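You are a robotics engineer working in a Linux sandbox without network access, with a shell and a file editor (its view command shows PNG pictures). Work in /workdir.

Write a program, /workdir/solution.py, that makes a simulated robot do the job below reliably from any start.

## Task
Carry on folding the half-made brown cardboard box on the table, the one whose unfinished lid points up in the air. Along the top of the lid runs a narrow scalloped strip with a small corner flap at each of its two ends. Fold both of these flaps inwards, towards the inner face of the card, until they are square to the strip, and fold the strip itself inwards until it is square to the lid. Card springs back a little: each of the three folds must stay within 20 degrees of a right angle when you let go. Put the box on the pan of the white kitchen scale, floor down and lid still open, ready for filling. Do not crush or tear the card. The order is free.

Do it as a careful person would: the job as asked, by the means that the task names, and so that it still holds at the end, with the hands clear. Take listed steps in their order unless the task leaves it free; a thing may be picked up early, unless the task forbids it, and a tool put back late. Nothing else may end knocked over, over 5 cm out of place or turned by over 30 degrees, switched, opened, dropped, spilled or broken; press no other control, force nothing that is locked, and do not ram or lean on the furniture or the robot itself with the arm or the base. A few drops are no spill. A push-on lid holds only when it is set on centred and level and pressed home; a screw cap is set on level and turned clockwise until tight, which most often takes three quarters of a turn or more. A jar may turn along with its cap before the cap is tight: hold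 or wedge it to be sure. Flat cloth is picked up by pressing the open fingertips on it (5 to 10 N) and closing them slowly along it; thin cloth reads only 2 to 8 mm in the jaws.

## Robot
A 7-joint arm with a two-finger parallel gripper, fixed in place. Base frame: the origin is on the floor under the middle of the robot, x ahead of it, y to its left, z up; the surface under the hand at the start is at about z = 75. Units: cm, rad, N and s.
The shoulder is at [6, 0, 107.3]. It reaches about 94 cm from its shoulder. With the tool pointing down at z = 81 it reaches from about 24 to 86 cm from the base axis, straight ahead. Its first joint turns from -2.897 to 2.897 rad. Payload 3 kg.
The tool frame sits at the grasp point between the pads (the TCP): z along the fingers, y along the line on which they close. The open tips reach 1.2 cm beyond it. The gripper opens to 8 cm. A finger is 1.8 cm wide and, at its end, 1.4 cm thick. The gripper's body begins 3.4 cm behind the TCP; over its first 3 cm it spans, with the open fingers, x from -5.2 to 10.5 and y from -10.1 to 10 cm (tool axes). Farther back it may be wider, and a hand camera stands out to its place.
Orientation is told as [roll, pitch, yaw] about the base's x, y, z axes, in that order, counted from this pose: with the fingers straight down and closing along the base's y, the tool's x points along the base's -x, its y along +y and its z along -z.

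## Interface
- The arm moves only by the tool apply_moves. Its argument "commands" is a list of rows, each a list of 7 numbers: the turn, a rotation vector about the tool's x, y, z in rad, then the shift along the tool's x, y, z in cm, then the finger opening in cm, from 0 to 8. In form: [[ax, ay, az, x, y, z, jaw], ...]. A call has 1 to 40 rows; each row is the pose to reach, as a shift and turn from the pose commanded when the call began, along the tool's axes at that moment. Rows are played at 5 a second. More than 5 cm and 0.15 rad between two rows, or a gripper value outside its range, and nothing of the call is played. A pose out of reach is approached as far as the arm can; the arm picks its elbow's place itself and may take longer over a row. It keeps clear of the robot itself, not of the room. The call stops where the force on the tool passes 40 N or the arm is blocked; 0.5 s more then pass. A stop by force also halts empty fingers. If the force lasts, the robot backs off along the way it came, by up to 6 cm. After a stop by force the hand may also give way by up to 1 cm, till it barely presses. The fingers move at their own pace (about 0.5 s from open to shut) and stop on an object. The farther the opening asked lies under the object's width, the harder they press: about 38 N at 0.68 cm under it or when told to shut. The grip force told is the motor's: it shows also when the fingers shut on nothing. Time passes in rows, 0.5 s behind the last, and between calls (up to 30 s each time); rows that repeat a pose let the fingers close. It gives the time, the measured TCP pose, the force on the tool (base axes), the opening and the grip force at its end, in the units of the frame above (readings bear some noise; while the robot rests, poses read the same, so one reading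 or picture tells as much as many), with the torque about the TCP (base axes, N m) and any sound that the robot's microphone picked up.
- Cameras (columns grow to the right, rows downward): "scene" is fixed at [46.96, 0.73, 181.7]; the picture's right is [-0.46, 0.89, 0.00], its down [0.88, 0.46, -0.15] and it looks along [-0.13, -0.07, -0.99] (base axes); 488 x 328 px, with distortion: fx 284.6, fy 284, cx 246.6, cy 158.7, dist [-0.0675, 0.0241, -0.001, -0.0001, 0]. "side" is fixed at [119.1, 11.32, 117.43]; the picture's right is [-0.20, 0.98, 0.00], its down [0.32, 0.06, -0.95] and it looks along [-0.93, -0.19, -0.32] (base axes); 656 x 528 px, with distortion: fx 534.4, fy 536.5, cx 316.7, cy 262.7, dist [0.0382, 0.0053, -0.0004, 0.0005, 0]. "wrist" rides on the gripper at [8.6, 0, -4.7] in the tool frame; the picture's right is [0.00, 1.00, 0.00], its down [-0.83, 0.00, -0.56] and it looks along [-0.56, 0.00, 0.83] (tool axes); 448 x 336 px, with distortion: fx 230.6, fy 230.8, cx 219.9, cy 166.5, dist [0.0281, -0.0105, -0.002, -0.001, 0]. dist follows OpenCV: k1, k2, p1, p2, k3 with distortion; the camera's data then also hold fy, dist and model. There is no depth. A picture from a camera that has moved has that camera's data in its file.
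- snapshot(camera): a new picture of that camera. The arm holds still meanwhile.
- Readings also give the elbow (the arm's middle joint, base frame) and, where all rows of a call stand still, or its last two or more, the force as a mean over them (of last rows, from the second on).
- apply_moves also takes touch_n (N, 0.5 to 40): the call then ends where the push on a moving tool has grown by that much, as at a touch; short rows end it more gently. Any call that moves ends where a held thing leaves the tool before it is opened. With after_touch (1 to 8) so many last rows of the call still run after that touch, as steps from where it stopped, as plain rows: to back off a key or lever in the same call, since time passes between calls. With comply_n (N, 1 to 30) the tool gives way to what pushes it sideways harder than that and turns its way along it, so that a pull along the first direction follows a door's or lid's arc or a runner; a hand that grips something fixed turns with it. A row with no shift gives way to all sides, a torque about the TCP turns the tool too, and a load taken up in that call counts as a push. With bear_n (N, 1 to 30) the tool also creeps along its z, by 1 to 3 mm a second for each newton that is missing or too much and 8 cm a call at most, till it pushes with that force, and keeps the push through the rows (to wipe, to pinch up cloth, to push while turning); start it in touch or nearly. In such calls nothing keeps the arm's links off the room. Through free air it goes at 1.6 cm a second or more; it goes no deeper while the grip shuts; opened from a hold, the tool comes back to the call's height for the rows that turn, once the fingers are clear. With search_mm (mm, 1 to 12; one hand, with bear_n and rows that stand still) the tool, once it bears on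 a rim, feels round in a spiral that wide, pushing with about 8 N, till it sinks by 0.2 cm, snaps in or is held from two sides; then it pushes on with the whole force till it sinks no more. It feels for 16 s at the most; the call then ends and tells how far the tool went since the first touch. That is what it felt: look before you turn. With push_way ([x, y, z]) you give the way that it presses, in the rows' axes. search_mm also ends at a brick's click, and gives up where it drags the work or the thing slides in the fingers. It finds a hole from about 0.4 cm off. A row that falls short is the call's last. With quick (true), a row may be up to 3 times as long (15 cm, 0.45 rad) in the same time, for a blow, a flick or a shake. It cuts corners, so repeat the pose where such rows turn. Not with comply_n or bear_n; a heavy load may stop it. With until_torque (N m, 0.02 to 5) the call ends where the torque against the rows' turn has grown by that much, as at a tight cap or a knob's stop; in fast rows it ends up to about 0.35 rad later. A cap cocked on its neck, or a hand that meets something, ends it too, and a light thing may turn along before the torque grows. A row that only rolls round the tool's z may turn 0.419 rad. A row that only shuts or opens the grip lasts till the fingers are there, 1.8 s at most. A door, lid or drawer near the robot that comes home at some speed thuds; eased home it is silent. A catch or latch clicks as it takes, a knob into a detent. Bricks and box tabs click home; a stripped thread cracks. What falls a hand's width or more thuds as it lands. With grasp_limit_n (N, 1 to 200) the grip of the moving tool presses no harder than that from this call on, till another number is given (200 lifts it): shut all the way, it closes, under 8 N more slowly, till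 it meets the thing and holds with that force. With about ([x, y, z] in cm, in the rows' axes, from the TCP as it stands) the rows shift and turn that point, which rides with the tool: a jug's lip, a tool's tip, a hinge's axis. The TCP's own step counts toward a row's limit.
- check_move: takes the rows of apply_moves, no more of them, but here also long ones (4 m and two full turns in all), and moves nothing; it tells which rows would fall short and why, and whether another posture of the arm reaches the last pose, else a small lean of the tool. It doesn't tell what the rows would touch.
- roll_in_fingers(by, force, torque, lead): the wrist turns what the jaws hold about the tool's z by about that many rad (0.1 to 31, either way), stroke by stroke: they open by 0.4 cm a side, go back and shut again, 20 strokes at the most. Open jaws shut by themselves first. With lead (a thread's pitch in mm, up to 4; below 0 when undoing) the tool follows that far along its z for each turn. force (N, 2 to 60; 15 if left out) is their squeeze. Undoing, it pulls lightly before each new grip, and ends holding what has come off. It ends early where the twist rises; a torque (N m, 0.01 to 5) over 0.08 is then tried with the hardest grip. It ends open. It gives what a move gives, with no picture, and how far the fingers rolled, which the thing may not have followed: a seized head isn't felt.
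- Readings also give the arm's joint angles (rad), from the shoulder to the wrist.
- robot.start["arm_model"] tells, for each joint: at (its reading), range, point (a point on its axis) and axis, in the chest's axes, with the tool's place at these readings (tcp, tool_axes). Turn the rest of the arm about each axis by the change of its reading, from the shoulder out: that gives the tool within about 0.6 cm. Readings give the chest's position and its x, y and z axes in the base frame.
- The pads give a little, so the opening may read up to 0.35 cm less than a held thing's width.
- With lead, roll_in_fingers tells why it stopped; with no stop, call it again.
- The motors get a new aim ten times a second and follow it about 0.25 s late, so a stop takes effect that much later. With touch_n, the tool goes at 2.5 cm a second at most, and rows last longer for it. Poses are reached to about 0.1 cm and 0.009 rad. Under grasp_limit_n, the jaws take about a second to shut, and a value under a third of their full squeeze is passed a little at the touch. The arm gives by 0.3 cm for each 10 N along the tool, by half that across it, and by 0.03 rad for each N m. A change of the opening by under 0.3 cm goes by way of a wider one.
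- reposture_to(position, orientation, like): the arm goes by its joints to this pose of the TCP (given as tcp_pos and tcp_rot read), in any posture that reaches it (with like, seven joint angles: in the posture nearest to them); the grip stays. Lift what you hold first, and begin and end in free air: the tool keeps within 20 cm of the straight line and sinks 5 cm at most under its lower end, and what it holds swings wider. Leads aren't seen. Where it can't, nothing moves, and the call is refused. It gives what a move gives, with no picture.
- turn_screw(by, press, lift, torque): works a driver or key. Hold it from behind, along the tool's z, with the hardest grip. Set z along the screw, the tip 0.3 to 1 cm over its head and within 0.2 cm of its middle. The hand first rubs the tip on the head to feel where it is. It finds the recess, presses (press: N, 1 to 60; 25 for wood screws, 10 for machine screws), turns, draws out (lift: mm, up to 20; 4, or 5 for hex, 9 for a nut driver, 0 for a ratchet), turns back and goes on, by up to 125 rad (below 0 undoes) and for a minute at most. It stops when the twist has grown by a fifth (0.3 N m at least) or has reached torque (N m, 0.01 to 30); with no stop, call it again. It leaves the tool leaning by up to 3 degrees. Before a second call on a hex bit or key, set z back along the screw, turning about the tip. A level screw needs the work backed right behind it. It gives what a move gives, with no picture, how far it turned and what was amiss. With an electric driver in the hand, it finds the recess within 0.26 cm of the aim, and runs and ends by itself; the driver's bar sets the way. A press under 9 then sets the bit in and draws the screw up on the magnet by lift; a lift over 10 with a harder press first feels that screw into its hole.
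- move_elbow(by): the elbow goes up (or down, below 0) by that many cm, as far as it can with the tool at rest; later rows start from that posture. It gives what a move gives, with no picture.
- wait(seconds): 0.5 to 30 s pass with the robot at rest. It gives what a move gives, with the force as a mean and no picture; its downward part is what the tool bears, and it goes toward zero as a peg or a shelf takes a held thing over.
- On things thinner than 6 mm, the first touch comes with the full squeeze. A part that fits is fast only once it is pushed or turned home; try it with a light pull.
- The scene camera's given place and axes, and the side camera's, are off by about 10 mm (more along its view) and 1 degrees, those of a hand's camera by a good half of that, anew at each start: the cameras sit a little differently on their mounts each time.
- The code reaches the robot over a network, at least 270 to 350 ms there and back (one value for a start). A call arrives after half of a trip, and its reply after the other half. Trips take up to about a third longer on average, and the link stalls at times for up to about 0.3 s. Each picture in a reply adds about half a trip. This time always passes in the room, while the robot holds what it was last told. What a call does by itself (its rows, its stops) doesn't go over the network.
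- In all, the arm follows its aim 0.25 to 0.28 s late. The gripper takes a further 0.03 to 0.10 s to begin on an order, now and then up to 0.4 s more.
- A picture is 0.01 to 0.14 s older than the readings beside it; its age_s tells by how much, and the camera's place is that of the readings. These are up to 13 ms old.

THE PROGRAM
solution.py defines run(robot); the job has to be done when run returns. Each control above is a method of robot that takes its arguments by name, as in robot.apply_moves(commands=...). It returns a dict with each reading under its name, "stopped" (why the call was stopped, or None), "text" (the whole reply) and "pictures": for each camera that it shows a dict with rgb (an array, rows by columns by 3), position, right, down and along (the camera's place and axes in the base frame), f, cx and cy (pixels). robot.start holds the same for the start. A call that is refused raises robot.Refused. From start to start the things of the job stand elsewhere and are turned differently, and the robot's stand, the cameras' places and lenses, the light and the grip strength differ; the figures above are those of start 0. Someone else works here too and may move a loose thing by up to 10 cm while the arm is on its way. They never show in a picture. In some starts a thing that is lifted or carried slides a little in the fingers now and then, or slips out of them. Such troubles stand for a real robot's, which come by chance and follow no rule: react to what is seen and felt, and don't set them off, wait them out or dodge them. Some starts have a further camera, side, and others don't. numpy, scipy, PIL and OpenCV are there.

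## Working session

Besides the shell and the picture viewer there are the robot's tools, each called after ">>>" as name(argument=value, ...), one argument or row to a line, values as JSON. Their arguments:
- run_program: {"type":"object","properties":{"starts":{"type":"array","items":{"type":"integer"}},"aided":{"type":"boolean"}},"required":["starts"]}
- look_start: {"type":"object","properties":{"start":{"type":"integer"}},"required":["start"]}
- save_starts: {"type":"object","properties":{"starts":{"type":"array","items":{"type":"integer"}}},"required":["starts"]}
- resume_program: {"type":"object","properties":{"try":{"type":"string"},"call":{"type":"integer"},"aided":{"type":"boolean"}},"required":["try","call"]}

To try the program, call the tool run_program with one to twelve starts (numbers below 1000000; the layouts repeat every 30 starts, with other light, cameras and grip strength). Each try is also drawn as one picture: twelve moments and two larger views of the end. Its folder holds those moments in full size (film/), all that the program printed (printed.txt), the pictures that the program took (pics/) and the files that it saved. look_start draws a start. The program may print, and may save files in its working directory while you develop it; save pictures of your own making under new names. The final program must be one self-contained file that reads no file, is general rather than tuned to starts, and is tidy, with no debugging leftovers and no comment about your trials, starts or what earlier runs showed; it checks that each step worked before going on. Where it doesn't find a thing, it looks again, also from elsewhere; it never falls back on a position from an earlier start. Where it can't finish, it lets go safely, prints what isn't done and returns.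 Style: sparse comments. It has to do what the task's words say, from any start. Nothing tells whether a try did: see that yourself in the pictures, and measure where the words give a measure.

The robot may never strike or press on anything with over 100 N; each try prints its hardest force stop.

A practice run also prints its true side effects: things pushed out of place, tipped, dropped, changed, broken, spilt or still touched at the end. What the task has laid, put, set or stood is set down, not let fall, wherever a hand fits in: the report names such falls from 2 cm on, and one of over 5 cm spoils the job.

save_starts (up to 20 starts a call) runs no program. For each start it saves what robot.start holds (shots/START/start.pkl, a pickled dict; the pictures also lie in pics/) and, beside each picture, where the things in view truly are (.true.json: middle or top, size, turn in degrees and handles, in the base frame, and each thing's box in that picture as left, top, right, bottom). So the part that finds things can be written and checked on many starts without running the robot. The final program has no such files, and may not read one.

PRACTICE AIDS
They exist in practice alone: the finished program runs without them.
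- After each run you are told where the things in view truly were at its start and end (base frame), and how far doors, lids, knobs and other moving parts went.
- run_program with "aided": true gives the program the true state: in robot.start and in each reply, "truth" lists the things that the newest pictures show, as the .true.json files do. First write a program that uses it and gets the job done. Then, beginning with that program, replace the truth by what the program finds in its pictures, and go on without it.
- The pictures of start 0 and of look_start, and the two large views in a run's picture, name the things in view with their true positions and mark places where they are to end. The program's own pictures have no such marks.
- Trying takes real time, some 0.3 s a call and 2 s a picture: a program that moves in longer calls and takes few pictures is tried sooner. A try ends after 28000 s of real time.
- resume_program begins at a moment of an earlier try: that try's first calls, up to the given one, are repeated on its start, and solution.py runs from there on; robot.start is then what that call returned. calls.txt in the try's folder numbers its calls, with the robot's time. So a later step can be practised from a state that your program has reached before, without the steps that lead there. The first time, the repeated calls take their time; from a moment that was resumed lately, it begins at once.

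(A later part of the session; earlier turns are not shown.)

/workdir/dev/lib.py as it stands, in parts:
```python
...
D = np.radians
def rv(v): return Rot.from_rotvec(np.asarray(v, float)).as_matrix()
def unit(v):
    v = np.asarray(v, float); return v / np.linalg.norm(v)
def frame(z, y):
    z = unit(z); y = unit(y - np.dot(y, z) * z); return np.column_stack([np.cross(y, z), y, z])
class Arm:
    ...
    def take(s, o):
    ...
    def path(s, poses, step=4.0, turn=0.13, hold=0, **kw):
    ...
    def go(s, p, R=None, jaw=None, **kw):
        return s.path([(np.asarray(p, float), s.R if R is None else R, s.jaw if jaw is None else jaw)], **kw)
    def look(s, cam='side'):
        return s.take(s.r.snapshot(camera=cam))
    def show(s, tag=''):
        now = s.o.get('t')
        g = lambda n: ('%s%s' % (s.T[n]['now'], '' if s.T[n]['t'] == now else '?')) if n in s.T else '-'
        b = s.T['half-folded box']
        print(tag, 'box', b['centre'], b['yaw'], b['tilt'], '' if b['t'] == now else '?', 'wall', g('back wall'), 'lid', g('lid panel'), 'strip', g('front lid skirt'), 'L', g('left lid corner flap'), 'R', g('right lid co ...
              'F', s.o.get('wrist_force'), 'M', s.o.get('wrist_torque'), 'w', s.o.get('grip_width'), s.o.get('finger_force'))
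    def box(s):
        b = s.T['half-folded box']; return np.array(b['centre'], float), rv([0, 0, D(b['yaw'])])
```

>>> run_program(
  starts=[3],
  aided=true,
)

```text
start 3: the program ran to its end; ended at 54 s after 25 calls; force stops 0; side effects: none; picture: runs/004_start3/film.png
truly, at the start (base frame, cm): right lid corner flap middle [61.0, 16.2, 95.9], turned to 10.0 degrees (shut 90.0, open 0.0); left lid corner flap middle [51.7, 34.7, 95.9], turned to 10.0 degrees (shut 90.0, open 0.0); front lid skirt middle [56.7, 25.6, 96.0], turned to 30.0 degrees (shut 90.0, open 0.0); half-folded box middle [48.8, 21.6, 75.0], turned -153.0 degrees; kitchen scale pan top [42.8, 49.9, 76.8], turned -45.0 degrees; lid right locking tongue middle [61.8, 16.2, 92.2], turned to -0.0 degrees (shut 11.0, open 0.0); right lid skirt middle [60.9, 15.9, 87.5], turned to -0.0 degrees (shut 90.0, open 0.0); lid panel middle [56.3, 25.4, 88.0], turned to -0.0 degrees (shut 90.0, open 0.0); front right locking tongue middle [49.0, 13.4, 79.6], turned to 25.0 degrees (shut 25.0, open 0.0)
truly, at the end (base frame, cm): right lid corner flap middle [62.5, 19.3, 94.4], turned to 90.1 degrees (shut 90.0, open 0.0); left lid corner flap middle [55.5, 36.6, 94.7], turned to 15.7 degrees (shut 90.0, open 0.0); front lid skirt middle [60.7, 27.6, 94.7], turned to 36.0 degrees (shut 90.0, open 0.0); half-folded box middle [48.7, 21.5, 75.0], turned -153.0 degrees; kitchen scale pan top [42.8, 49.9, 76.8], turned -45.0 degrees; lid panel middle [58.6, 26.6, 87.1], turned to -6.3 degrees (shut 90.0, open 0.0); lid left locking tongue middle [55.5, 36.9, 91.0], turned to -0.0 degrees (shut 11.0, open 0.0); lid right locking tongue middle [65.1, 17.9, 91.0],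 turned to -0.0 degrees (shut 11.0, open 0.0); left lid skirt middle [53.7, 35.9, 86.7], turned to -0.0 degrees (shut 90.0, open 0.0); right lid skirt middle [63.2, 17.1, 86.7], turned to -0.0 degrees (shut 90.0, open 0.0); back left locking tongue middle [48.2, 30.3, 79.4], turned to 0.0 degrees (shut 25.0, open 0.0); back right locking tongue middle [55.4, 16.0, 79.4], turned to -0.0 degrees (shut 25.0, open 0.0); back wall middle [55.1, 24.8, 78.3], turned to 70.0 degrees (shut 90.0, open 0.0); back left corner flap middle [49.3, 30.5, 79.1], turned to 93.0 degrees (shut 90.0, open 0.0); back right corner flap middle [56.3, 16.8, 79.1], turned to 93.0 degrees (shut 90.0, open 0.0); front left locking tongue middle [42.2, 26.6, 79.6], turned to 25.0 degrees (shut 25.0, open 0.0)
truly, parts that move: right lid corner flap turns from 90 (shut) to 0 (open) degrees: 10 at the start, 9.9 to 103 on the way, 90.1 at the end; left lid corner flap turns from 90 (shut) to 0 (open) degrees: 10 at the start, 10 to 15.7 on the way, 15.7 at the end; front lid skirt turns from 90 (shut) to 0 (open) degrees: 30 at the start, 30 to 36 on the way, 36 at the end; lid right locking tongue turns from 11 (shut) to 0 (open) degrees: -0 at the start, -0 to -0 on the way, -0 at the end; right lid skirt turns from 90 (shut) to 0 (open) degrees: -0 at the start, -0 to -0 on the way, -0 at the end; lid panel turns from 90 (shut) to 0 (open) degrees: -0 at the start, -6.8 to -0 on the way, -6.3 at the end; front right locking tongue turns from 25 (shut) to 0 (open) degrees: 25 at the start, 25 to 25 on the way, 25 at the end; back right locking tongue turns from 25 (shut) to 0 (open) degrees: -0 at the start, -0 to -0 on the way, -0 at the end
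up box [48.7, 21.5, 75.0] -153.0 0  wall 70.0 lid -6.3 strip 36.0 L 15.7 R 90.1 sk -0.0 -0.0 F [-0.3, -0.1, 0.2] M [0.0, -0.02, 0.02] w 3.0 0.0
down box [48.7, 21.5, 75.0] -153.0 0  wall 70.0 lid -6.3 strip 36.0 L 15.7 R 90.1 sk -0.0 -0.0 F [0.1, 0.7, -0.6] M [0.05, -0.01, 0.01] w 3.0 0.1
shut box [48.7, 21.5, 75.0] -153.0 0  wall 70.0 lid -6.3 strip 36.0 L 15.7 R 90.1 sk -0.0 -0.0 F [0.3, -0.5, -0.5] M [-0.03, 0.02, -0.02] w 0.0 21.3
strip 45 box [48.7, 21.5, 75.0] -153.0 0  wall 70.0 lid -6.3 strip 36.0 L 15.7 R 90.1 sk -0.0 -0.0 F [-0.3, 0.2, 0.4] M [0.01, 0.0, -0.02] w 0.0 21.5
[0.365, 0.084, 0.093, 2.55, -0.045, -0.094, -1.545] [-0.03 -0.07  0.04]
strip 60 box [48.7, 21.5, 75.0] -153.0 0  wall 70.0 lid -6.3 strip 36.0 L 15.7 R 90.1 sk -0.0 -0.0 F [-0.3, 0.1, 0.4] M [0.0, -0.02, 0.02] w 0.0 21.1
[0.443, 0.19, 0.021, 2.641, -0.002, -0.553, -1.58] [-0.02 -0.1   0.  ]
strip 75 box [48.7, 21.5, 75.0] -153.0 0  wall 70.0 lid -6.3 strip 36.0 L 15.7 R 90.1 sk -0.0 -0.0 F [-0.2, -0.3, 0.2] M [0.01, 0.04, -0.02] w 0.0 21.2
[0.443, 0.199, 0.023, 2.639, -0.007, -0.569, -1.571] [0.41 0.28 0.69]
strip 85 box [48.7, 21.5, 75.0] -153.0 0  wall 70.0 lid -6.3 strip 36.0 L 15.7 R 90.1 sk -0.0 -0.0 F [-0.1, 0.5, -0.3] M [0.01, 0.01, 0.0] w 0.0 21.6
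[0.443, 0.195, 0.023, 2.639, -0.007, -0.565, -1.571] [0.56 0.36 1.29]
strip 90 box [48.7, 21.5, 75.0] -153.0 0  wall 70.0 lid -6.3 strip 36.0 L 15.7 R 90.1 sk -0.0 -0.0 F [0.4, 0.3, -0.3] M [0.0, 0.0, 0.02] w 0.0 20.9
[0.443, 0.195, 0.023, 2.639, -0.007, -0.565, -1.571] [0.63 0.39 1.54]
strip 95 box [48.7, 21.5, 75.0] -153.0 0  wall 70.0 lid -6.3 strip 36.0 L 15.7 R 90.1 sk -0.0 -0.0 F [-0.1, 0.2, -0.4] M [0.03, 0.03, 0.02] w 0.0 20.8
[0.442, 0.194, 0.023, 2.635, -0.009, -0.562, -1.571] [0.78 0.37 1.9 ]
strip 100 box [48.7, 21.5, 75.0] -153.0 0  wall 70.0 lid -6.3 strip 36.0 L 15.7 R 90.1 sk -0.0 -0.0 F [0.4, 0.4, 0.8] M [-0.02, 0.05, 0.02] w 0.0 21.3
[0.442, 0.19, 0.023, 2.637, -0.009, -0.559, -1.571] [0.78 0.4  2.27]
strip 105 box [48.7, 21.5, 75.0] -153.0 0  wall 70.0 lid -6.3 strip 36.0 L 15.7 R 90.1 sk -0.0 -0.0 F [-0.2, 0.2, -0.5] M [-0.02, 0.0, 0.02] w 0.0 21.2
[0.445, 0.195, 0.021, 2.634, -0.002, -0.572, -1.578] [0.87 0.46 2.55]
open box [48.7, 21.5, 75.0] -153.0 0  wall 70.0 lid -6.3 strip 36.0 L 15.7 R 90.1 sk -0.0 -0.0 F [-0.1, -0.1, -0.2] M [-0.01, 0.02, -0.01] w 3.01 0.0
up box [48.7, 21.5, 75.0] -153.0 0  wall 70.0 lid -6.3 strip 36.0 L 15.7 R 90.1 sk -0.0 -0.0 F [0.2, -0.5, 0.3] M [0.02, -0.01, 0.05] w 3.01 0.1
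```

```bash
cd /workdir; ls runs/004_start3 runs/004_start3/film; head -14 runs/004_start3/printed.txt | cut -c1-200; head -12 runs/004_start3/calls.txt | cut -c1-200
```

```text
runs/004_start3:
calls.txt
film
film.png
pics
printed.txt
solution.py

runs/004_start3/film:
00_0s.png
01_6s.png
02_13s.png
03_13s.png
04_19s.png
05_29s.png
06_35s.png
07_41s.png
08_47s.png
09_47s.png
10_54s.png
11_54s.png
start box [48.8, 21.6, 75.0] -153.0 0  wall - lid -0.0 strip 30.0 L 10.0 R 10.0 sk - -0.0 F [0.1, -0.3, 0.8] M [0.01, 0.02, 0.01] w 8.02 0.1
down box [48.8, 21.6, 75.0] -153.0 0  wall 79.5 lid -0.0 strip 30.0 L 10.0 R 10.0 sk -0.0 -0.0 F [-0.7, -0.2, 0.1] M [0.04, -0.01, 0.0] w 2.97 0.0
shut box [48.8, 21.6, 75.1] -153.0 0  wall 79.4 lid -0.5 strip 31.0 L 10.0 R 9.9 sk -0.0 -0.0 F [-0.2, 0.4, 0.0] M [0.0, 0.02, -0.01] w 0.06 27.7
ang 103 box [48.7, 21.5, 75.1] -153.0 0  wall 82.4 lid -5.7 strip 32.8 L 10.1 R 103.0 sk -0.0 -0.0 F [1.0, -0.7, 2.2] M [0.01, -0.12, -0.02] w 0.07 27.2
open box [48.7, 21.5, 75.0] -153.0 0  wall 75.0 lid -6.3 strip 35.1 L 10.1 R 90.1 sk -0.0 -0.0 F [-0.4, -0.4, 0.5] M [-0.03, -0.01, -0.02] w 2.98 0.1
up box [48.7, 21.5, 75.0] -153.0 0  wall 75.0 lid -6.3 strip 35.1 L 10.1 R 90.1 sk -0.0 -0.0 F [0.5, -0.3, -0.4] M [0.0, 0.0, 0.01] w 2.98 0.1
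down box [48.7, 21.5, 75.0] -153.0 0  wall 70.0 lid -6.3 strip 36.0 L 15.7 R 90.1 sk -0.0 -0.0? F [0.2, 0.4, 1.1] M [0.01, 0.01, 0.0] w 2.98 0.0
shut box [48.7, 21.5, 75.0] -153.0 0  wall 70.0 lid -6.3 strip 36.0 L 15.7 R 90.1 sk -0.0 -0.0? F [0.6, -0.5, -0.7] M [0.02, 0.02, 0.01] w 0.01 0.1
ang 110 box [48.7, 21.5, 75.0] -153.0 0  wall 70.0 lid -6.3 strip 36.0 L 15.7 R 90.1 sk -0.0 -0.0 F [-0.4, -0.2, -0.5] M [-0.01, 0.04, 0.03] w 0.01 0.0
open box [48.7, 21.5, 75.0] -153.0 0  wall 70.0 lid -6.3 strip 36.0 L 15.7 R 90.1 sk -0.0 -0.0 F [-0.3, -0.2, -0.3] M [0.01, 0.01, 0.01] w 3.0 0.1
up box [48.7, 21.5, 75.0] -153.0 0  wall 70.0 lid -6.3 strip 36.0 L 15.7 R 90.1 sk -0.0 -0.0 F [-0.3, -0.1, 0.2] M [0.0, -0.02, 0.02] w 3.0 0.0
down box [48.7, 21.5, 75.0] -153.0 0  wall 70.0 lid -6.3 strip 36.0 L 15.7 R 90.1 sk -0.0 -0.0 F [0.1, 0.7, -0.6] M [0.05, -0.01, 0.01] w 3.0 0.1
shut box [48.7, 21.5, 75.0] -153.0 0  wall 70.0 lid -6.3 strip 36.0 L 15.7 R 90.1 sk -0.0 -0.0 F [0.3, -0.5, -0.5] M [-0.03, 0.02, -0.02] w 0.0 21.3
strip 45 box [48.7, 21.5, 75.0] -153.0 0  wall 70.0 lid -6.3 strip 36.0 L 15.7 R 90.1 sk -0.0 -0.0 F [-0.3, 0.2, 0.4] M [0.01, 0.0, -0.02] w 0.0 21.5
1 3.8 s apply_moves
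2 5.6 s apply_moves
3 7.7 s apply_moves
4 12.9 s apply_moves
5 14.8 s apply_moves
6 16.7 s apply_moves
7 19.3 s apply_moves
8 21.2 s apply_moves
9 23.2 s apply_moves
10 28.5 s apply_moves
11 30.3 s apply_moves
12 32.2 s apply_moves
```

View /workdir/runs/004_start3/film.png

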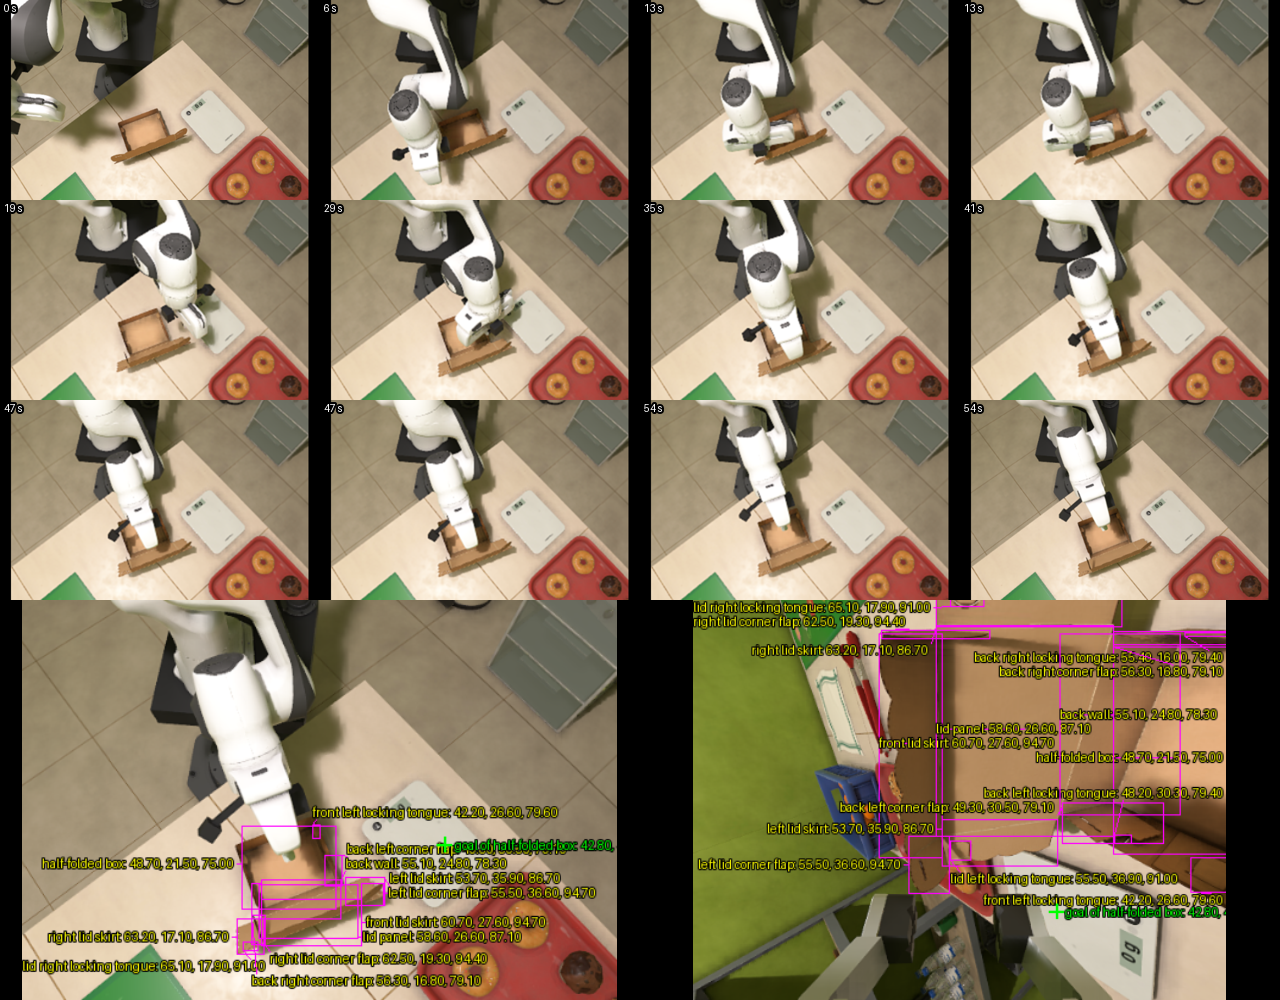

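```bash
cd /workdir/dev; cat >> lib.py <<'E'
def hinge(a):
    t = a.T['front lid skirt']; c, B = a.box()
    ey = unit(t['axis']); C = np.array(t['pivot'], float)
    lean = a.T['back wall']['now'] - 90 + a.T['lid panel']['now'] if 'back wall' in a.T else -10.5
    return C, ey, lean, t['now']
def dirs(ey, ang):
    ex = np.cross(ey, [0, 0, 1.]); ez = np.array([0, 0, 1.]); t = D(ang)
    return ex * np.sin(t) + ez * np.cos(t), ex * np.cos(t) - ez * np.sin(t)
E
cat > e2.py <<'E'
def run(robot):
    a = Arm(robot)
    c, B = a.box(); a.show('start'); Z = np.array([0, 0, 1.])
    for side, top in ((1, 103), (-1, 103)):
        C, ey, lean, s = hinge(a); up, n = dirs(ey, lean + s); ey = ey * side
        piv = C + ey * 8.2
        def pose(ang, h, lift=0, r=2.9):
            d = ey * np.cos(D(ang)) + n * np.sin(D(ang)); nn = -ey * np.sin(D(ang)) + n * np.cos(D(ang))
            return piv + up * h + d * r + Z * lift, frame(-up, nn * sg)
        sg = max((1, -1), key=lambda k: -(frame(-up, k * (n * .5 - ey * .87))[:, 0] @ unit([c[0], c[1], 0])))
        p, R = pose(10, 10); o = a.go(p, R, 4.0)
        p, R = pose(10, 3.0); a.go(p, R, 4.0, step=1.5); a.show('down')
        o = a.go(p, R, 0.0, hold=5, grasp_limit_n=15); a.show('shut')
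        a.go(*pose(10, 3.0, .3), 0.0); a.show('lift')
        a.path([(*pose(g, 3.0, .3), 0) for g in np.linspace(10, top, 20)], hold=2); a.show('ang %d' % top)
        a.path([(*pose(g, 3.0, .3), 0) for g in np.linspace(top, 90, 4)], hold=2); a.show('back')
        a.go(a.p, a.R, 3.0, hold=3); a.show('open')
        a.go(a.p + up * 7, a.R, 3.0, step=1.5); a.show('up')
    C, ey, lean, s = hinge(a)
    def pose(s, h, lift=0):
        up, n = dirs(ey, s + lean); return C + up * h + Z * lift, frame(-up, n * sg)
    for sg in (1, -1):
        p, R = pose(s, 10)
        if R[:, 0] @ a.R[:, 0] > 0: break
    a.go(p, R, 4.0)
    a.go(*pose(s, 3.0), 4.0, step=1.5); a.show('down')
    a.go(*pose(s, 3.0), 0, hold=5); a.show('shut')
    a.go(*pose(s, 3.0, .3), 0); a.show('lift')
    s0 = s
    for s in (45, 60, 75, 85, 90, 95, 100, 105):
        o = a.path([(*pose(g, 3.0, .3), 0) for g in np.linspace(s0, s, 4)], hold=3); a.show('strip %d' % s); s0 = s
    print(o['joint angles'], a.p - pose(s, 3)[0])
    o = a.path([(*pose(g, 3.0, .3), 0) for g in np.linspace(s0, 90, 4)], hold=3); a.show('back')
    a.go(a.p, a.R, 3.0, hold=3); a.show('open')
    a.go(a.p - a.R[:, 2] * 7, a.R, 3.0, step=1.5); a.show('up')
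E
cat lib.py e2.py > ../solution.py
```

```text
(no output)
```

>>> run_program(
  starts=[2],
  aided=true,
)

```text
start 2: the program ran to its end; ended at 71 s after 31 calls; force stops 0; side effects: none; picture: runs/005_start2/film.png
truly, at the start (base frame, cm): right lid corner flap middle [46.0, -31.5, 95.9], turned to 10.0 degrees (shut 90.0, open 0.0); left lid corner flap middle [66.1, -36.5, 95.9], turned to 10.0 degrees (shut 90.0, open 0.0); front lid skirt middle [55.9, -34.3, 96.0], turned to 30.0 degrees (shut 90.0, open 0.0); half-folded box middle [58.1, -25.8, 75.0], turned 76.0 degrees; kitchen scale pan top [74.5, 15.0, 76.8], turned -90.0 degrees; lid right locking tongue middle [45.5, -32.1, 92.2], turned to -0.0 degrees (shut 11.0, open 0.0); right lid skirt middle [45.9, -31.3, 87.5], turned to -0.0 degrees (shut 90.0, open 0.0); lid panel middle [56.0, -34.0, 88.0], turned to -0.0 degrees (shut 90.0, open 0.0); lid left locking tongue middle [66.2, -37.3, 92.2], turned to -0.0 degrees (shut 11.0, open 0.0); front right locking tongue middle [51.7, -20.6, 79.6], turned to 25.0 degrees (shut 25.0, open 0.0); front right corner flap middle [51.3, -20.9, 78.5], turned to 90.0 degrees (shut 90.0, open 0.0); front wall middle [59.6, -20.0, 78.5], turned to 90.0 degrees (shut 90.0, open 0.0); right wall middle [50.3, -23.9, 78.3], turned to 90.0 degrees (shut 90.0, open 0.0); back right locking tongue middle [49.5, -27.3, 79.4], turned to -0.0 degrees (shut 25.0, open 0.0); left lid skirt middle [66.3, -36.4, 87.5], turned to -0.0 degrees (shut 90.0, open 0.0); back right corner flap middle [49.7, -27.8, 78.8], turned to 93.0 degrees (shut 90.0, open 0.0)
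truly, at the end (base frame, cm): right lid corner flap middle [48.3, -32.1, 92.6], turned to 90.3 degrees (shut 90.0, open 0.0); left lid corner flap middle [64.2, -35.8, 92.6], turned to 90.4 degrees (shut 90.0, open 0.0); front lid skirt middle [56.1, -34.4, 94.7], turned to 76.3 degrees (shut 90.0, open 0.0); half-folded box middle [57.0, -30.5, 75.0], turned 77.0 degrees; kitchen scale pan top [74.5, 15.0, 76.8], turned -90.0 degrees; lid panel middle [55.6, -36.7, 88.2], turned to 8.0 degrees (shut 90.0, open 0.0); lid right locking tongue middle [45.3, -34.1, 92.4], turned to 0.0 degrees (shut 11.0, open 0.0); lid left locking tongue middle [66.0, -39.0, 92.4], turned to 0.0 degrees (shut 11.0, open 0.0); right lid skirt middle [45.3, -34.3, 87.7], turned to -0.0 degrees (shut 90.0, open 0.0); left lid skirt middle [65.8, -39.2, 87.7], turned to -0.0 degrees (shut 90.0, open 0.0); front wall middle [58.4, -24.7, 78.5], turned to 90.0 degrees (shut 90.0, open 0.0); front right locking tongue middle [50.6, -25.4, 79.6], turned to 25.0 degrees (shut 25.0, open 0.0); front left locking tongue middle [65.1, -28.8, 79.6], turned to 25.0 degrees (shut 25.0, open 0.0); front right corner flap middle [50.1, -25.7, 78.5], turned to 90.0 degrees (shut 90.0, open 0.0); front left corner flap middle [65.4, -29.3, 78.5], turned to 90.0 degrees (shut 90.0, open 0.0); right wall middle [49.3, -28.7, 78.3], turned to 90.0 degrees (shut 90.0, open 0.0)
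truly, parts that move: right lid corner flap turns from 90 (shut) to 0 (open) degrees: 10 at the start, 9.9 to 103.4 on the way, 90.3 at the end; left lid corner flap turns from 90 (shut) to 0 (open) degrees: 10 at the start, 9.9 to 103.7 on the way, 90.4 at the end; front lid skirt turns from 90 (shut) to 0 (open) degrees: 30 at the start, 26 to 89.8 on the way, 76.3 at the end; lid right locking tongue turns from 11 (shut) to 0 (open) degrees: -0 at the start, -0 to -0 on the way, 0 at the end; right lid skirt turns from 90 (shut) to 0 (open) degrees: -0 at the start, -0 to -0 on the way, -0 at the end; lid panel turns from 90 (shut) to 0 (open) degrees: -0 at the start, -0.7 to 13 on the way, 8 at the end; lid left locking tongue turns from 11 (shut) to 0 (open) degrees: -0 at the start, -0 to -0 on the way, 0 at the end; front right locking tongue turns from 25 (shut) to 0 (open) degrees: 25 at the start, 25 to 25 on the way, 25 at the end
0 -0.0 F [-0.1, -0.6, 0.0] M [0.01, -0.01, 0.03] w 0.05 44.0
open box [57.9, -26.9, 75.0] 77.0 0  wall 79.0 lid -0.2 strip 26.6 L 90.8 R 91.1 sk -0.0 -0.0 F [0.8, 1.2, 0.1] M [0.0, -0.01, 0.01] w 2.9 0.1
up box [57.9, -26.9, 75.0] 77.0 0  wall 79.0 lid -0.2 strip 26.6 L 90.8 R 91.1 sk -0.0 -0.0 F [-0.5, -0.4, -0.3] M [0.03, -0.01, -0.01] w 2.9 0.1
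down box [57.9, -26.9, 75.0] 77.0 0  wall 79.0 lid -0.2 strip 26.6 L 90.8 R 91.1 sk -0.0 -0.0 F [-0.3, -0.2, 0.0] M [0.02, -0.01, -0.06] w 3.97 0.0
shut box [57.9, -26.9, 75.0] 77.0 0  wall 79.0 lid -0.2 strip 26.6 L 90.8 R 91.1 sk -0.0 -0.0 F [0.0, 0.7, 0.5] M [0.02, 0.03, 0.02] w 1.36 0.0
lift box [57.8, -27.1, 75.2] 77.0 1  wall 78.9 lid -0.7 strip 26.6 L 90.8 R 91.0 sk -0.0 -0.0 F [0.2, 0.0, 0.0] M [0.0, 0.01, 0.02] w 0.06 43.9
strip 45 box [57.7, -28.9, 75.2] 77.0 1  wall 81.8 lid 3.7 strip 38.1 L 90.7 R 90.9 sk -0.0 -0.0 F [0.2, 0.1, 0.3] M [0.01, 0.05, 0.03] w 0.06 44.1
strip 60 box [57.0, -29.6, 75.1] 77.0 0  wall 78.7 lid 13.0 strip 47.1 L 90.7 R 90.8 sk -0.0 -0.0 F [1.3, 0.1, 0.2] M [0.02, -0.09, -0.03] w 0.06 44.5
strip 75 box [56.8, -30.8, 75.1] 77.0 0  wall 84.1 lid 10.0 strip 59.4 L 90.6 R 90.7 sk -0.0 -0.0 F [-0.3, -0.4, -0.4] M [0.0, -0.01, -0.02] w 0.06 44.2
strip 85 box [57.0, -30.7, 75.1] 76.0 0  wall 82.8 lid 11.4 strip 69.2 L 90.6 R 90.6 sk -0.0 -0.0 F [0.3, -0.7, 0.0] M [0.05, -0.02, -0.02] w 0.06 43.8
strip 90 box [57.0, -30.8, 75.1] 77.0 0  wall 84.2 lid 10.2 strip 74.4 L 90.5 R 90.6 sk -0.0 -0.0 F [0.6, -0.3, -0.3] M [0.02, 0.0, -0.01] w 0.07 44.0
strip 95 box [56.9, -30.8, 75.1] 77.0 0  wall 83.9 lid 10.7 strip 79.4 L 90.5 R 90.5 sk -0.0 -0.0 F [0.2, 0.0, 0.4] M [0.02, 0.05, -0.01] w 0.07 44.2
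strip 100 box [56.9, -30.7, 75.1] 76.0 0  wall 83.0 lid 11.2 strip 84.3 L 90.4 R 90.4 sk -0.0 -0.0 F [0.2, 0.0, 0.3] M [0.0, -0.07, -0.02] w 0.06 44.3
strip 105 box [56.9, -30.8, 75.1] 77.0 0  wall 84.5 lid 9.6 strip 89.8 L 90.4 R 90.4 sk -0.0 -0.0 F [0.8, -0.5, -0.1] M [0.0, 0.02, -0.02] w 0.07 44.3
[-0.37, 0.614, 0.155, 1.983, -1.662, 1.7, -2.126] [-0.04 -0.    0.28]
back box [57.0, -30.6, 75.1] 77.0 0  wall 84.6 lid 8.5 strip 76.0 L 90.4 R 90.3 sk -0.0 -0.0 F [-0.7, -0.1, -0.8] M [0.0, 0.03, 0.01] w 0.06 43.9
open box [57.0, -30.5, 75.0] 77.0 0  wall 84.7 lid 8.0 strip 76.3 L 90.4 R 90.3 sk -0.0 -0.0 F [-0.3, 0.2, 0.6] M [0.01, -0.04, 0.03] w 2.94 0.1
up box [57.0, -30.5, 75.0] 77.0 0  wall 84.7? lid 8.0 strip 76.3 L 90.4 R 90.3 sk -0.0 -0.0 F [1.0, -0.4, 0.6] M [-0.01, -0.01, -0.01] w 2.94 0.1
```

```bash
cd /workdir; d=$(ls -d runs/* | tail -1); head -22 $d/printed.txt | cut -c1-170
```

```text
start box [58.1, -25.8, 75.0] 76.0 0  wall - lid -0.0 strip 30.0 L 10.0 R 10.0 sk -0.0 -0.0 F [0.9, -0.5, -0.3] M [0.01, 0.0, -0.02] w 8.0 0.1
down box [58.1, -25.8, 75.0] 76.0 0  wall 79.5 lid -0.0 strip 30.0 L 10.0 R 10.0 sk -0.0 -0.0 F [-1.3, -0.5, -0.4] M [0.0, 0.03, 0.0] w 4.01 0.1
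shut box [58.1, -25.8, 75.0] 76.0 0  wall 79.5 lid -0.0 strip 30.0 L 10.0 R 10.0 sk -0.0 -0.0 F [-0.1, 0.1, -0.1] M [0.0, 0.01, -0.03] w 1.38 0.0
lift box [58.0, -25.9, 75.1] 76.0 1  wall 79.4 lid -0.1 strip 29.6 L 10.0 R 9.9 sk -0.0 -0.0 F [0.7, -0.1, 0.3] M [-0.02, 0.05, 0.02] w 0.05 37.9
ang 103 box [57.7, -26.4, 75.1] 77.0 0  wall 81.3 lid 0.2 strip 27.3 L 10.1 R 103.4 sk -0.0 -0.0 F [-1.1, -0.3, -0.7] M [0.02, -0.02, -0.04] w 0.05 38.1
back box [57.7, -26.5, 75.1] 77.0 0  wall 81.7 lid 0.4 strip 27.5 L 10.1 R 91.7 sk -0.0 -0.0 F [-0.1, -0.1, 0.0] M [-0.01, 0.0, 0.0] w 0.05 38.3
open box [57.7, -26.6, 75.0] 78.0 0  wall 81.1 lid 0.4 strip 27.4 L 10.1 R 91.7 sk -0.0 -0.0 F [0.3, 0.4, 0.2] M [-0.01, -0.01, -0.08] w 2.94 0.1
up box [57.7, -26.6, 75.0] 78.0 0  wall 81.1 lid 0.4 strip 27.4 L 10.1 R 91.7 sk -0.0 -0.0 F [-0.2, 0.6, -0.7] M [0.02, -0.04, 0.0] w 2.94 0.1
down box [57.7, -26.6, 75.0] 78.0 0  wall 81.1 lid 0.4 strip 27.4 L 10.1 R 91.7 sk -0.0 -0.0 F [-0.5, 0.0, 0.6] M [-0.02, 0.02, -0.01] w 3.96 0.0
shut box [57.7, -26.6, 75.0] 78.0 0  wall 81.1 lid 0.4 strip 27.4 L 10.1 R 91.7 sk -0.0 -0.0 F [-1.0, -0.9, 1.1] M [-0.01, 0.02, -0.01] w 1.56 0.0
lift box [57.8, -26.7, 75.2] 77.0 1  wall 80.5 lid -0.1 strip 27.4 L 9.9 R 91.6 sk -0.0 -0.0 F [-0.1, 0.4, 0.3] M [0.0, 0.01, -0.01] w 0.05 43.8
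ang 103 box [57.7, -26.9, 75.1] 77.0 1  wall 82.0 lid 0.1 strip 26.0 L 103.7 R 91.2 sk -0.0 -0.0 F [-0.5, 0.9, 0.3] M [-0.01, 0.01, -0.01] w 0.05 44.1
back box [57.9, -27.0, 75.2] 77.0 1  wall 81.7 lid -0.2 strip 26.0 L 91.2 R 91.1 sk -0.0 -0.0 F [-0.1, -0.6, 0.0] M [0.01, -0.01, 0.03] w 0.05 44.0
open box [57.9, -26.9, 75.0] 77.0 0  wall 79.0 lid -0.2 strip 26.6 L 90.8 R 91.1 sk -0.0 -0.0 F [0.8, 1.2, 0.1] M [0.0, -0.01, 0.01] w 2.9 0.1
up box [57.9, -26.9, 75.0] 77.0 0  wall 79.0 lid -0.2 strip 26.6 L 90.8 R 91.1 sk -0.0 -0.0 F [-0.5, -0.4, -0.3] M [0.03, -0.01, -0.01] w 2.9 0.1
down box [57.9, -26.9, 75.0] 77.0 0  wall 79.0 lid -0.2 strip 26.6 L 90.8 R 91.1 sk -0.0 -0.0 F [-0.3, -0.2, 0.0] M [0.02, -0.01, -0.06] w 3.97 0.0
shut box [57.9, -26.9, 75.0] 77.0 0  wall 79.0 lid -0.2 strip 26.6 L 90.8 R 91.1 sk -0.0 -0.0 F [0.0, 0.7, 0.5] M [0.02, 0.03, 0.02] w 1.36 0.0
lift box [57.8, -27.1, 75.2] 77.0 1  wall 78.9 lid -0.7 strip 26.6 L 90.8 R 91.0 sk -0.0 -0.0 F [0.2, 0.0, 0.0] M [0.0, 0.01, 0.02] w 0.06 43.9
strip 45 box [57.7, -28.9, 75.2] 77.0 1  wall 81.8 lid 3.7 strip 38.1 L 90.7 R 90.9 sk -0.0 -0.0 F [0.2, 0.1, 0.3] M [0.01, 0.05, 0.03] w 0.06 44.1
strip 60 box [57.0, -29.6, 75.1] 77.0 0  wall 78.7 lid 13.0 strip 47.1 L 90.7 R 90.8 sk -0.0 -0.0 F [1.3, 0.1, 0.2] M [0.02, -0.09, -0.03] w 0.06 44.5
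strip 75 box [56.8, -30.8, 75.1] 77.0 0  wall 84.1 lid 10.0 strip 59.4 L 90.6 R 90.7 sk -0.0 -0.0 F [-0.3, -0.4, -0.4] M [0.0, -0.01, -0.02] w 0.06 44.2
strip 85 box [57.0, -30.7, 75.1] 76.0 0  wall 82.8 lid 11.4 strip 69.2 L 90.6 R 90.6 sk -0.0 -0.0 F [0.3, -0.7, 0.0] M [0.05, -0.02, -0.02] w 0.06 43.8
```

```bash
cd /workdir/dev; sed -n 14,19p ../runs/005_start2/calls.txt; cat > e3.py <<'E'
def run(robot):
    a = Arm(robot); Z = np.array([0, 0, 1.])
    a.look('side'); a.o = robot.start; a.show('start')
    C, ey, lean, s = hinge(a); L = 4.2
    def pose(s, lift=0):
        up, n = dirs(ey, s + lean); return C + up * L + Z * (lift + 1.2), frame(-Z, ey * sg)
    for sg in (1, -1):
        p, R = pose(s, 5)
        if R[:, 0] @ a.R[:, 0] > 0: break
    a.go(p + Z * 3, R, 0.0); a.look('wrist')
    a.go(*pose(s, .5), 0, step=1.5); a.show('down')
    s0 = s
    for s in (35, 45, 60, 75, 85, 90, 95, 100, 105, 110):
        o = a.path([(*pose(g), 0) for g in np.linspace(s0, s, 4)], hold=3); a.show('strip %d' % s); s0 = s
    a.look('side')
    a.go(a.p + Z * 6, step=1); a.show('up')
E
cat lib.py e3.py > ../solution.py
```

```text
14 34.6 s apply_moves
15 36.5 s apply_moves
16 38.3 s apply_moves
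17 41.6 s apply_moves
18 43.5 s apply_moves
19 45.5 s apply_moves
```

>>> resume_program(
  try="005_start2",
  call=16,
  aided=true,
)

```text
start 2: the program ran to its end; ended at 67 s after 16 calls; force stops 0; side effects: none; picture: runs/006_start2/film.png
truly, at the start (base frame, cm): right lid corner flap middle [46.0, -31.5, 95.9], turned to 10.0 degrees (shut 90.0, open 0.0); left lid corner flap middle [66.1, -36.5, 95.9], turned to 10.0 degrees (shut 90.0, open 0.0); front lid skirt middle [55.9, -34.3, 96.0], turned to 30.0 degrees (shut 90.0, open 0.0); half-folded box middle [58.1, -25.8, 75.0], turned 76.0 degrees; kitchen scale pan top [74.5, 15.0, 76.8], turned -90.0 degrees; lid right locking tongue middle [45.5, -32.1, 92.2], turned to -0.0 degrees (shut 11.0, open 0.0); right lid skirt middle [45.9, -31.3, 87.5], turned to -0.0 degrees (shut 90.0, open 0.0); lid panel middle [56.0, -34.0, 88.0], turned to -0.0 degrees (shut 90.0, open 0.0); lid left locking tongue middle [66.2, -37.3, 92.2], turned to -0.0 degrees (shut 11.0, open 0.0); front right locking tongue middle [51.7, -20.6, 79.6], turned to 25.0 degrees (shut 25.0, open 0.0); front right corner flap middle [51.3, -20.9, 78.5], turned to 90.0 degrees (shut 90.0, open 0.0); front wall middle [59.6, -20.0, 78.5], turned to 90.0 degrees (shut 90.0, open 0.0); right wall middle [50.3, -23.9, 78.3], turned to 90.0 degrees (shut 90.0, open 0.0); back right locking tongue middle [49.5, -27.3, 79.4], turned to -0.0 degrees (shut 25.0, open 0.0); left lid skirt middle [66.3, -36.4, 87.5], turned to -0.0 degrees (shut 90.0, open 0.0); back right corner flap middle [49.7, -27.8, 78.8], turned to 93.0 degrees (shut 90.0, open 0.0)
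truly, at the end (base frame, cm): right lid corner flap middle [48.3, -32.9, 91.7], turned to 89.9 degrees (shut 90.0, open 0.0); left lid corner flap middle [64.2, -36.6, 91.7], turned to 90.7 degrees (shut 90.0, open 0.0); front lid skirt middle [56.2, -35.2, 93.9], turned to 83.9 degrees (shut 90.0, open 0.0); half-folded box middle [58.0, -27.2, 75.0], turned 77.0 degrees; kitchen scale pan top [74.5, 15.0, 76.8], turned -90.0 degrees; lid panel middle [55.8, -36.7, 87.3], turned to 23.2 degrees (shut 90.0, open 0.0); lid right locking tongue middle [45.4, -34.7, 91.6], turned to -0.0 degrees (shut 11.0, open 0.0); lid left locking tongue middle [66.1, -39.5, 91.6], turned to -0.0 degrees (shut 11.0, open 0.0); right lid skirt middle [45.6, -34.3, 86.9], turned to -0.1 degrees (shut 90.0, open 0.0); left lid skirt middle [66.0, -39.1, 86.9], turned to -0.1 degrees (shut 90.0, open 0.0); back right locking tongue middle [49.4, -28.8, 79.4], turned to -0.0 degrees (shut 25.0, open 0.0); back wall middle [56.3, -34.6, 78.1], turned to 62.0 degrees (shut 90.0, open 0.0); back right corner flap middle [49.4, -30.5, 79.2], turned to 93.0 degrees (shut 90.0, open 0.0); back left locking tongue middle [65.0, -32.4, 79.4], turned to 0.0 degrees (shut 25.0, open 0.0); back left corner flap middle [64.3, -34.0, 79.2], turned to 93.0 degrees (shut 90.0, open 0.0); front right locking tongue middle [51.6, -22.1, 79.6], turned to 25.0 degrees (shut 25.0, open 0.0)
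truly, parts that move: right lid corner flap turns from 90 (shut) to 0 (open) degrees: 10 at the start, 10 to 103.2 on the way, 89.9 at the end; left lid corner flap turns from 90 (shut) to 0 (open) degrees: 10 at the start, 10 to 104.1 on the way, 90.7 at the end; front lid skirt turns from 90 (shut) to 0 (open) degrees: 30 at the start, 27 to 91.3 on the way, 83.9 at the end; lid right locking tongue turns from 11 (shut) to 0 (open) degrees: -0 at the start, -0 to -0 on the way, -0 at the end; right lid skirt turns from 90 (shut) to 0 (open) degrees: -0 at the start, -0.1 to -0 on the way, -0.1 at the end; lid panel turns from 90 (shut) to 0 (open) degrees: -0 at the start, -0.2 to 32.3 on the way, 23.2 at the end; lid left locking tongue turns from 11 (shut) to 0 (open) degrees: -0 at the start, -0 to -0 on the way, -0 at the end; front right locking tongue turns from 25 (shut) to 0 (open) degrees: 25 at the start, 25 to 25 on the way, 25 at the end
start box [58.1, -26.7, 75.0] 76.0 0 ? wall 79.8? lid 0.1? strip 27.5? L 90.9? R 90.3? sk -0.0? -0.0? F [0.0, 0.5, 0.3] M [-0.04, -0.04, 0.01] w 2.96 0.0
down box [58.1, -26.7, 75.0] 76.0 0  wall 79.8 lid 0.1 strip 27.5 L 90.9 R 90.3 sk -0.0 -0.0 F [-0.2, 0.1, 1.1] M [-0.02, -0.01, -0.04] w 0.0 0.1
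strip 35 box [58.1, -26.8, 75.0] 76.0 0  wall 78.5 lid 0.5 strip 36.6 L 90.9 R 90.3 sk -0.0 -0.0 F [-0.5, -0.1, -0.4] M [-0.01, -0.04, -0.01] w 0.0 0.1
strip 45 box [58.1, -26.8, 75.0] 77.0 0  wall 77.3 lid 1.2 strip 50.1 L 90.8 R 90.2 sk -0.0 -0.0 F [-0.2, -0.4, 0.3] M [0.03, -0.01, 0.0] w 0.0 0.0
strip 60 box [58.0, -26.8, 75.0] 76.0 0  wall 77.0 lid 2.5 strip 60.8 L 90.8 R 90.1 sk -0.1 -0.1 F [-0.8, 0.3, 0.6] M [0.0, -0.01, -0.01] w 0.0 0.3
strip 75 box [58.0, -26.9, 75.0] 76.0 0  wall 76.4 lid 3.6 strip 77.0 L 90.8 R 90.1 sk -0.1 -0.1 F [-0.5, 0.1, -0.1] M [-0.01, -0.02, -0.03] w 0.0 0.0
strip 85 box [58.1, -27.1, 75.0] 77.0 0  wall 76.3 lid 4.4 strip 84.2 L 90.7 R 90.0 sk -0.1 -0.1 F [-0.6, 0.1, 0.1] M [-0.02, 0.02, 0.0] w 0.0 0.0
strip 90 box [58.1, -27.1, 75.0] 77.0 0  wall 76.1 lid 4.4 strip 90.3 L 90.7 R 90.0 sk -0.1 -0.1 F [0.1, 0.0, 0.1] M [0.0, 0.0, 0.0] w 0.0 0.0
strip 95 box [58.1, -27.1, 75.0] 77.0 0  wall 71.5 lid 12.4 strip 91.3 L 90.7 R 89.9 sk -0.1 -0.1 F [0.0, 0.2, 0.1] M [0.02, 0.02, 0.0] w 0.0 0.1
strip 100 box [58.0, -27.1, 75.0] 77.0 0  wall 67.4 lid 18.4 strip 91.3 L 90.7 R 89.9 sk -0.1 -0.1 F [0.8, 0.1, -0.4] M [-0.02, 0.03, 0.02] w 0.0 0.1
strip 105 box [58.0, -27.2, 75.0] 77.0 0  wall 61.5 lid 27.7 strip 91.3 L 90.7 R 89.9 sk -0.1 -0.1 F [-0.3, 0.7, 0.2] M [0.0, -0.01, 0.01] w 0.0 0.0
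strip 110 box [58.0, -27.2, 75.0] 77.0 0  wall 58.1 lid 32.3 strip 91.3 L 90.7 R 89.9 sk -0.1 -0.1 F [-0.1, 0.7, 0.2] M [0.07, -0.02, -0.03] w 0.0 0.1
up box [58.0, -27.2, 75.0] 77.0 0  wall 62.0 lid 23.2 strip 83.9 L 90.7 R 89.9 sk -0.1 -0.1 F [-0.4, 0.3, -1.5] M [-0.03, -0.02, -0.01] w 0.0 0.1
```

```bash
cd /workdir/dev; ls . ../runs; cat > e4.py <<'E'
def run(robot):
    a = Arm(robot); Z = np.array([0, 0, 1.])
    a.look('side'); a.o = robot.start; a.show('start')
    o = robot.check_move(commands=[[0,0,0,0,0,-5,0],[0,0,0,0,0,-10,0]]); print({k:v for k,v in o.items() if k!='truth'})
    o = robot.check_move(commands=[[0,0,0,0,0,-5,0],[0,0,0,90,0,-60,0],[0,0,3,0,0,0,0]]); print({k:v for k,v in o.items() if k!='truth'})
    C, ey, lean, s = hinge(a); L = 4.2
    def pose(s, lift=0):
        up, n = dirs(ey, s + lean); return C + up * L + Z * (lift + 1.2), frame(-Z, ey * sg)
    for sg in (1, -1):
        p, R = pose(s, 5)
        if R[:, 0] @ a.R[:, 0] > 0: break
    a.go(p + Z * 3, R, 0.0)
    a.go(*pose(s, .5), 0, step=1.5); a.show('down')
    o = a.path([(*pose(g), 0) for g in np.linspace(s, 92, 20)]); a.show('strip')
    a.go(a.p + Z * 10, step=1); a.show('up')
    c, B = a.box()
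    R = frame(-Z, B[:, 0])
    if R[:, 0] @ unit([c[0], c[1], 0]) > 0: R = frame(-Z, -B[:, 0])
    g = c + B @ np.array([6, 0, 6.0])
    a.go(g + Z * 22 + B[:, 0] * 4, R, 5)
    a.path([(g + Z * 6 + B[:, 0] * 4, R, 5), (g + Z * 3, R, 5), (g, R, 5)], step=2); a.show('at wall')
    o = a.take(robot.apply_moves(commands=[[0, 0, 0, 0, 0, 0, 0]], grasp_limit_n=15)); a.jaw = 0; a.show('shut')
    a.go(g + Z * 4, R, 0, step=.5); a.show('lift'); print([a.T[n]['now'] for n in ('front wall', 'left wall', 'right wall', 'front left corner flap', 'front left locking tongue') if n in a.T])
    a.look('wrist'); a.look('side')
    a.take(robot.wait(seconds=5)); a.show('wait')
    pan = np.array(a.T['kitchen scale pan']['top']); yaw = a.T['kitchen scale pan']['yaw']
    B2 = rv([0, 0, D(yaw + 90)]); R2 = B2 @ B.T @ R; g2 = pan + B2 @ np.array([6, 0, 6.0])
    a.go(g2 + Z * 2.2, R2, 0, step=1.5, turn=.06); a.show('over'); print(a.p - g2, a.o['joint angles'])
    a.look('wrist')
    a.go(g2 + Z * .6, step=.4)
    o = a.go(g2 - Z * .5, step=.1, touch_n=2.5); a.show('set'); print(a.p - g2, o['text'])
    a.go(a.p, a.R, 4, hold=3); a.show('open')
    a.path([(a.p + Z * 3, a.R, 4), (a.p + Z * 6 + B2[:, 0] * 3, a.R, 4), (a.p + Z * 24 + B2[:, 0] * 3, a.R, 4)], step=2); a.show('end')
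E
cat lib.py e4.py > ../solution.py
```

```text
.:
e1.py
e2.py
e3.py
lib.py

../runs:
003_start3
004_start3
005_start2
006_start2
```

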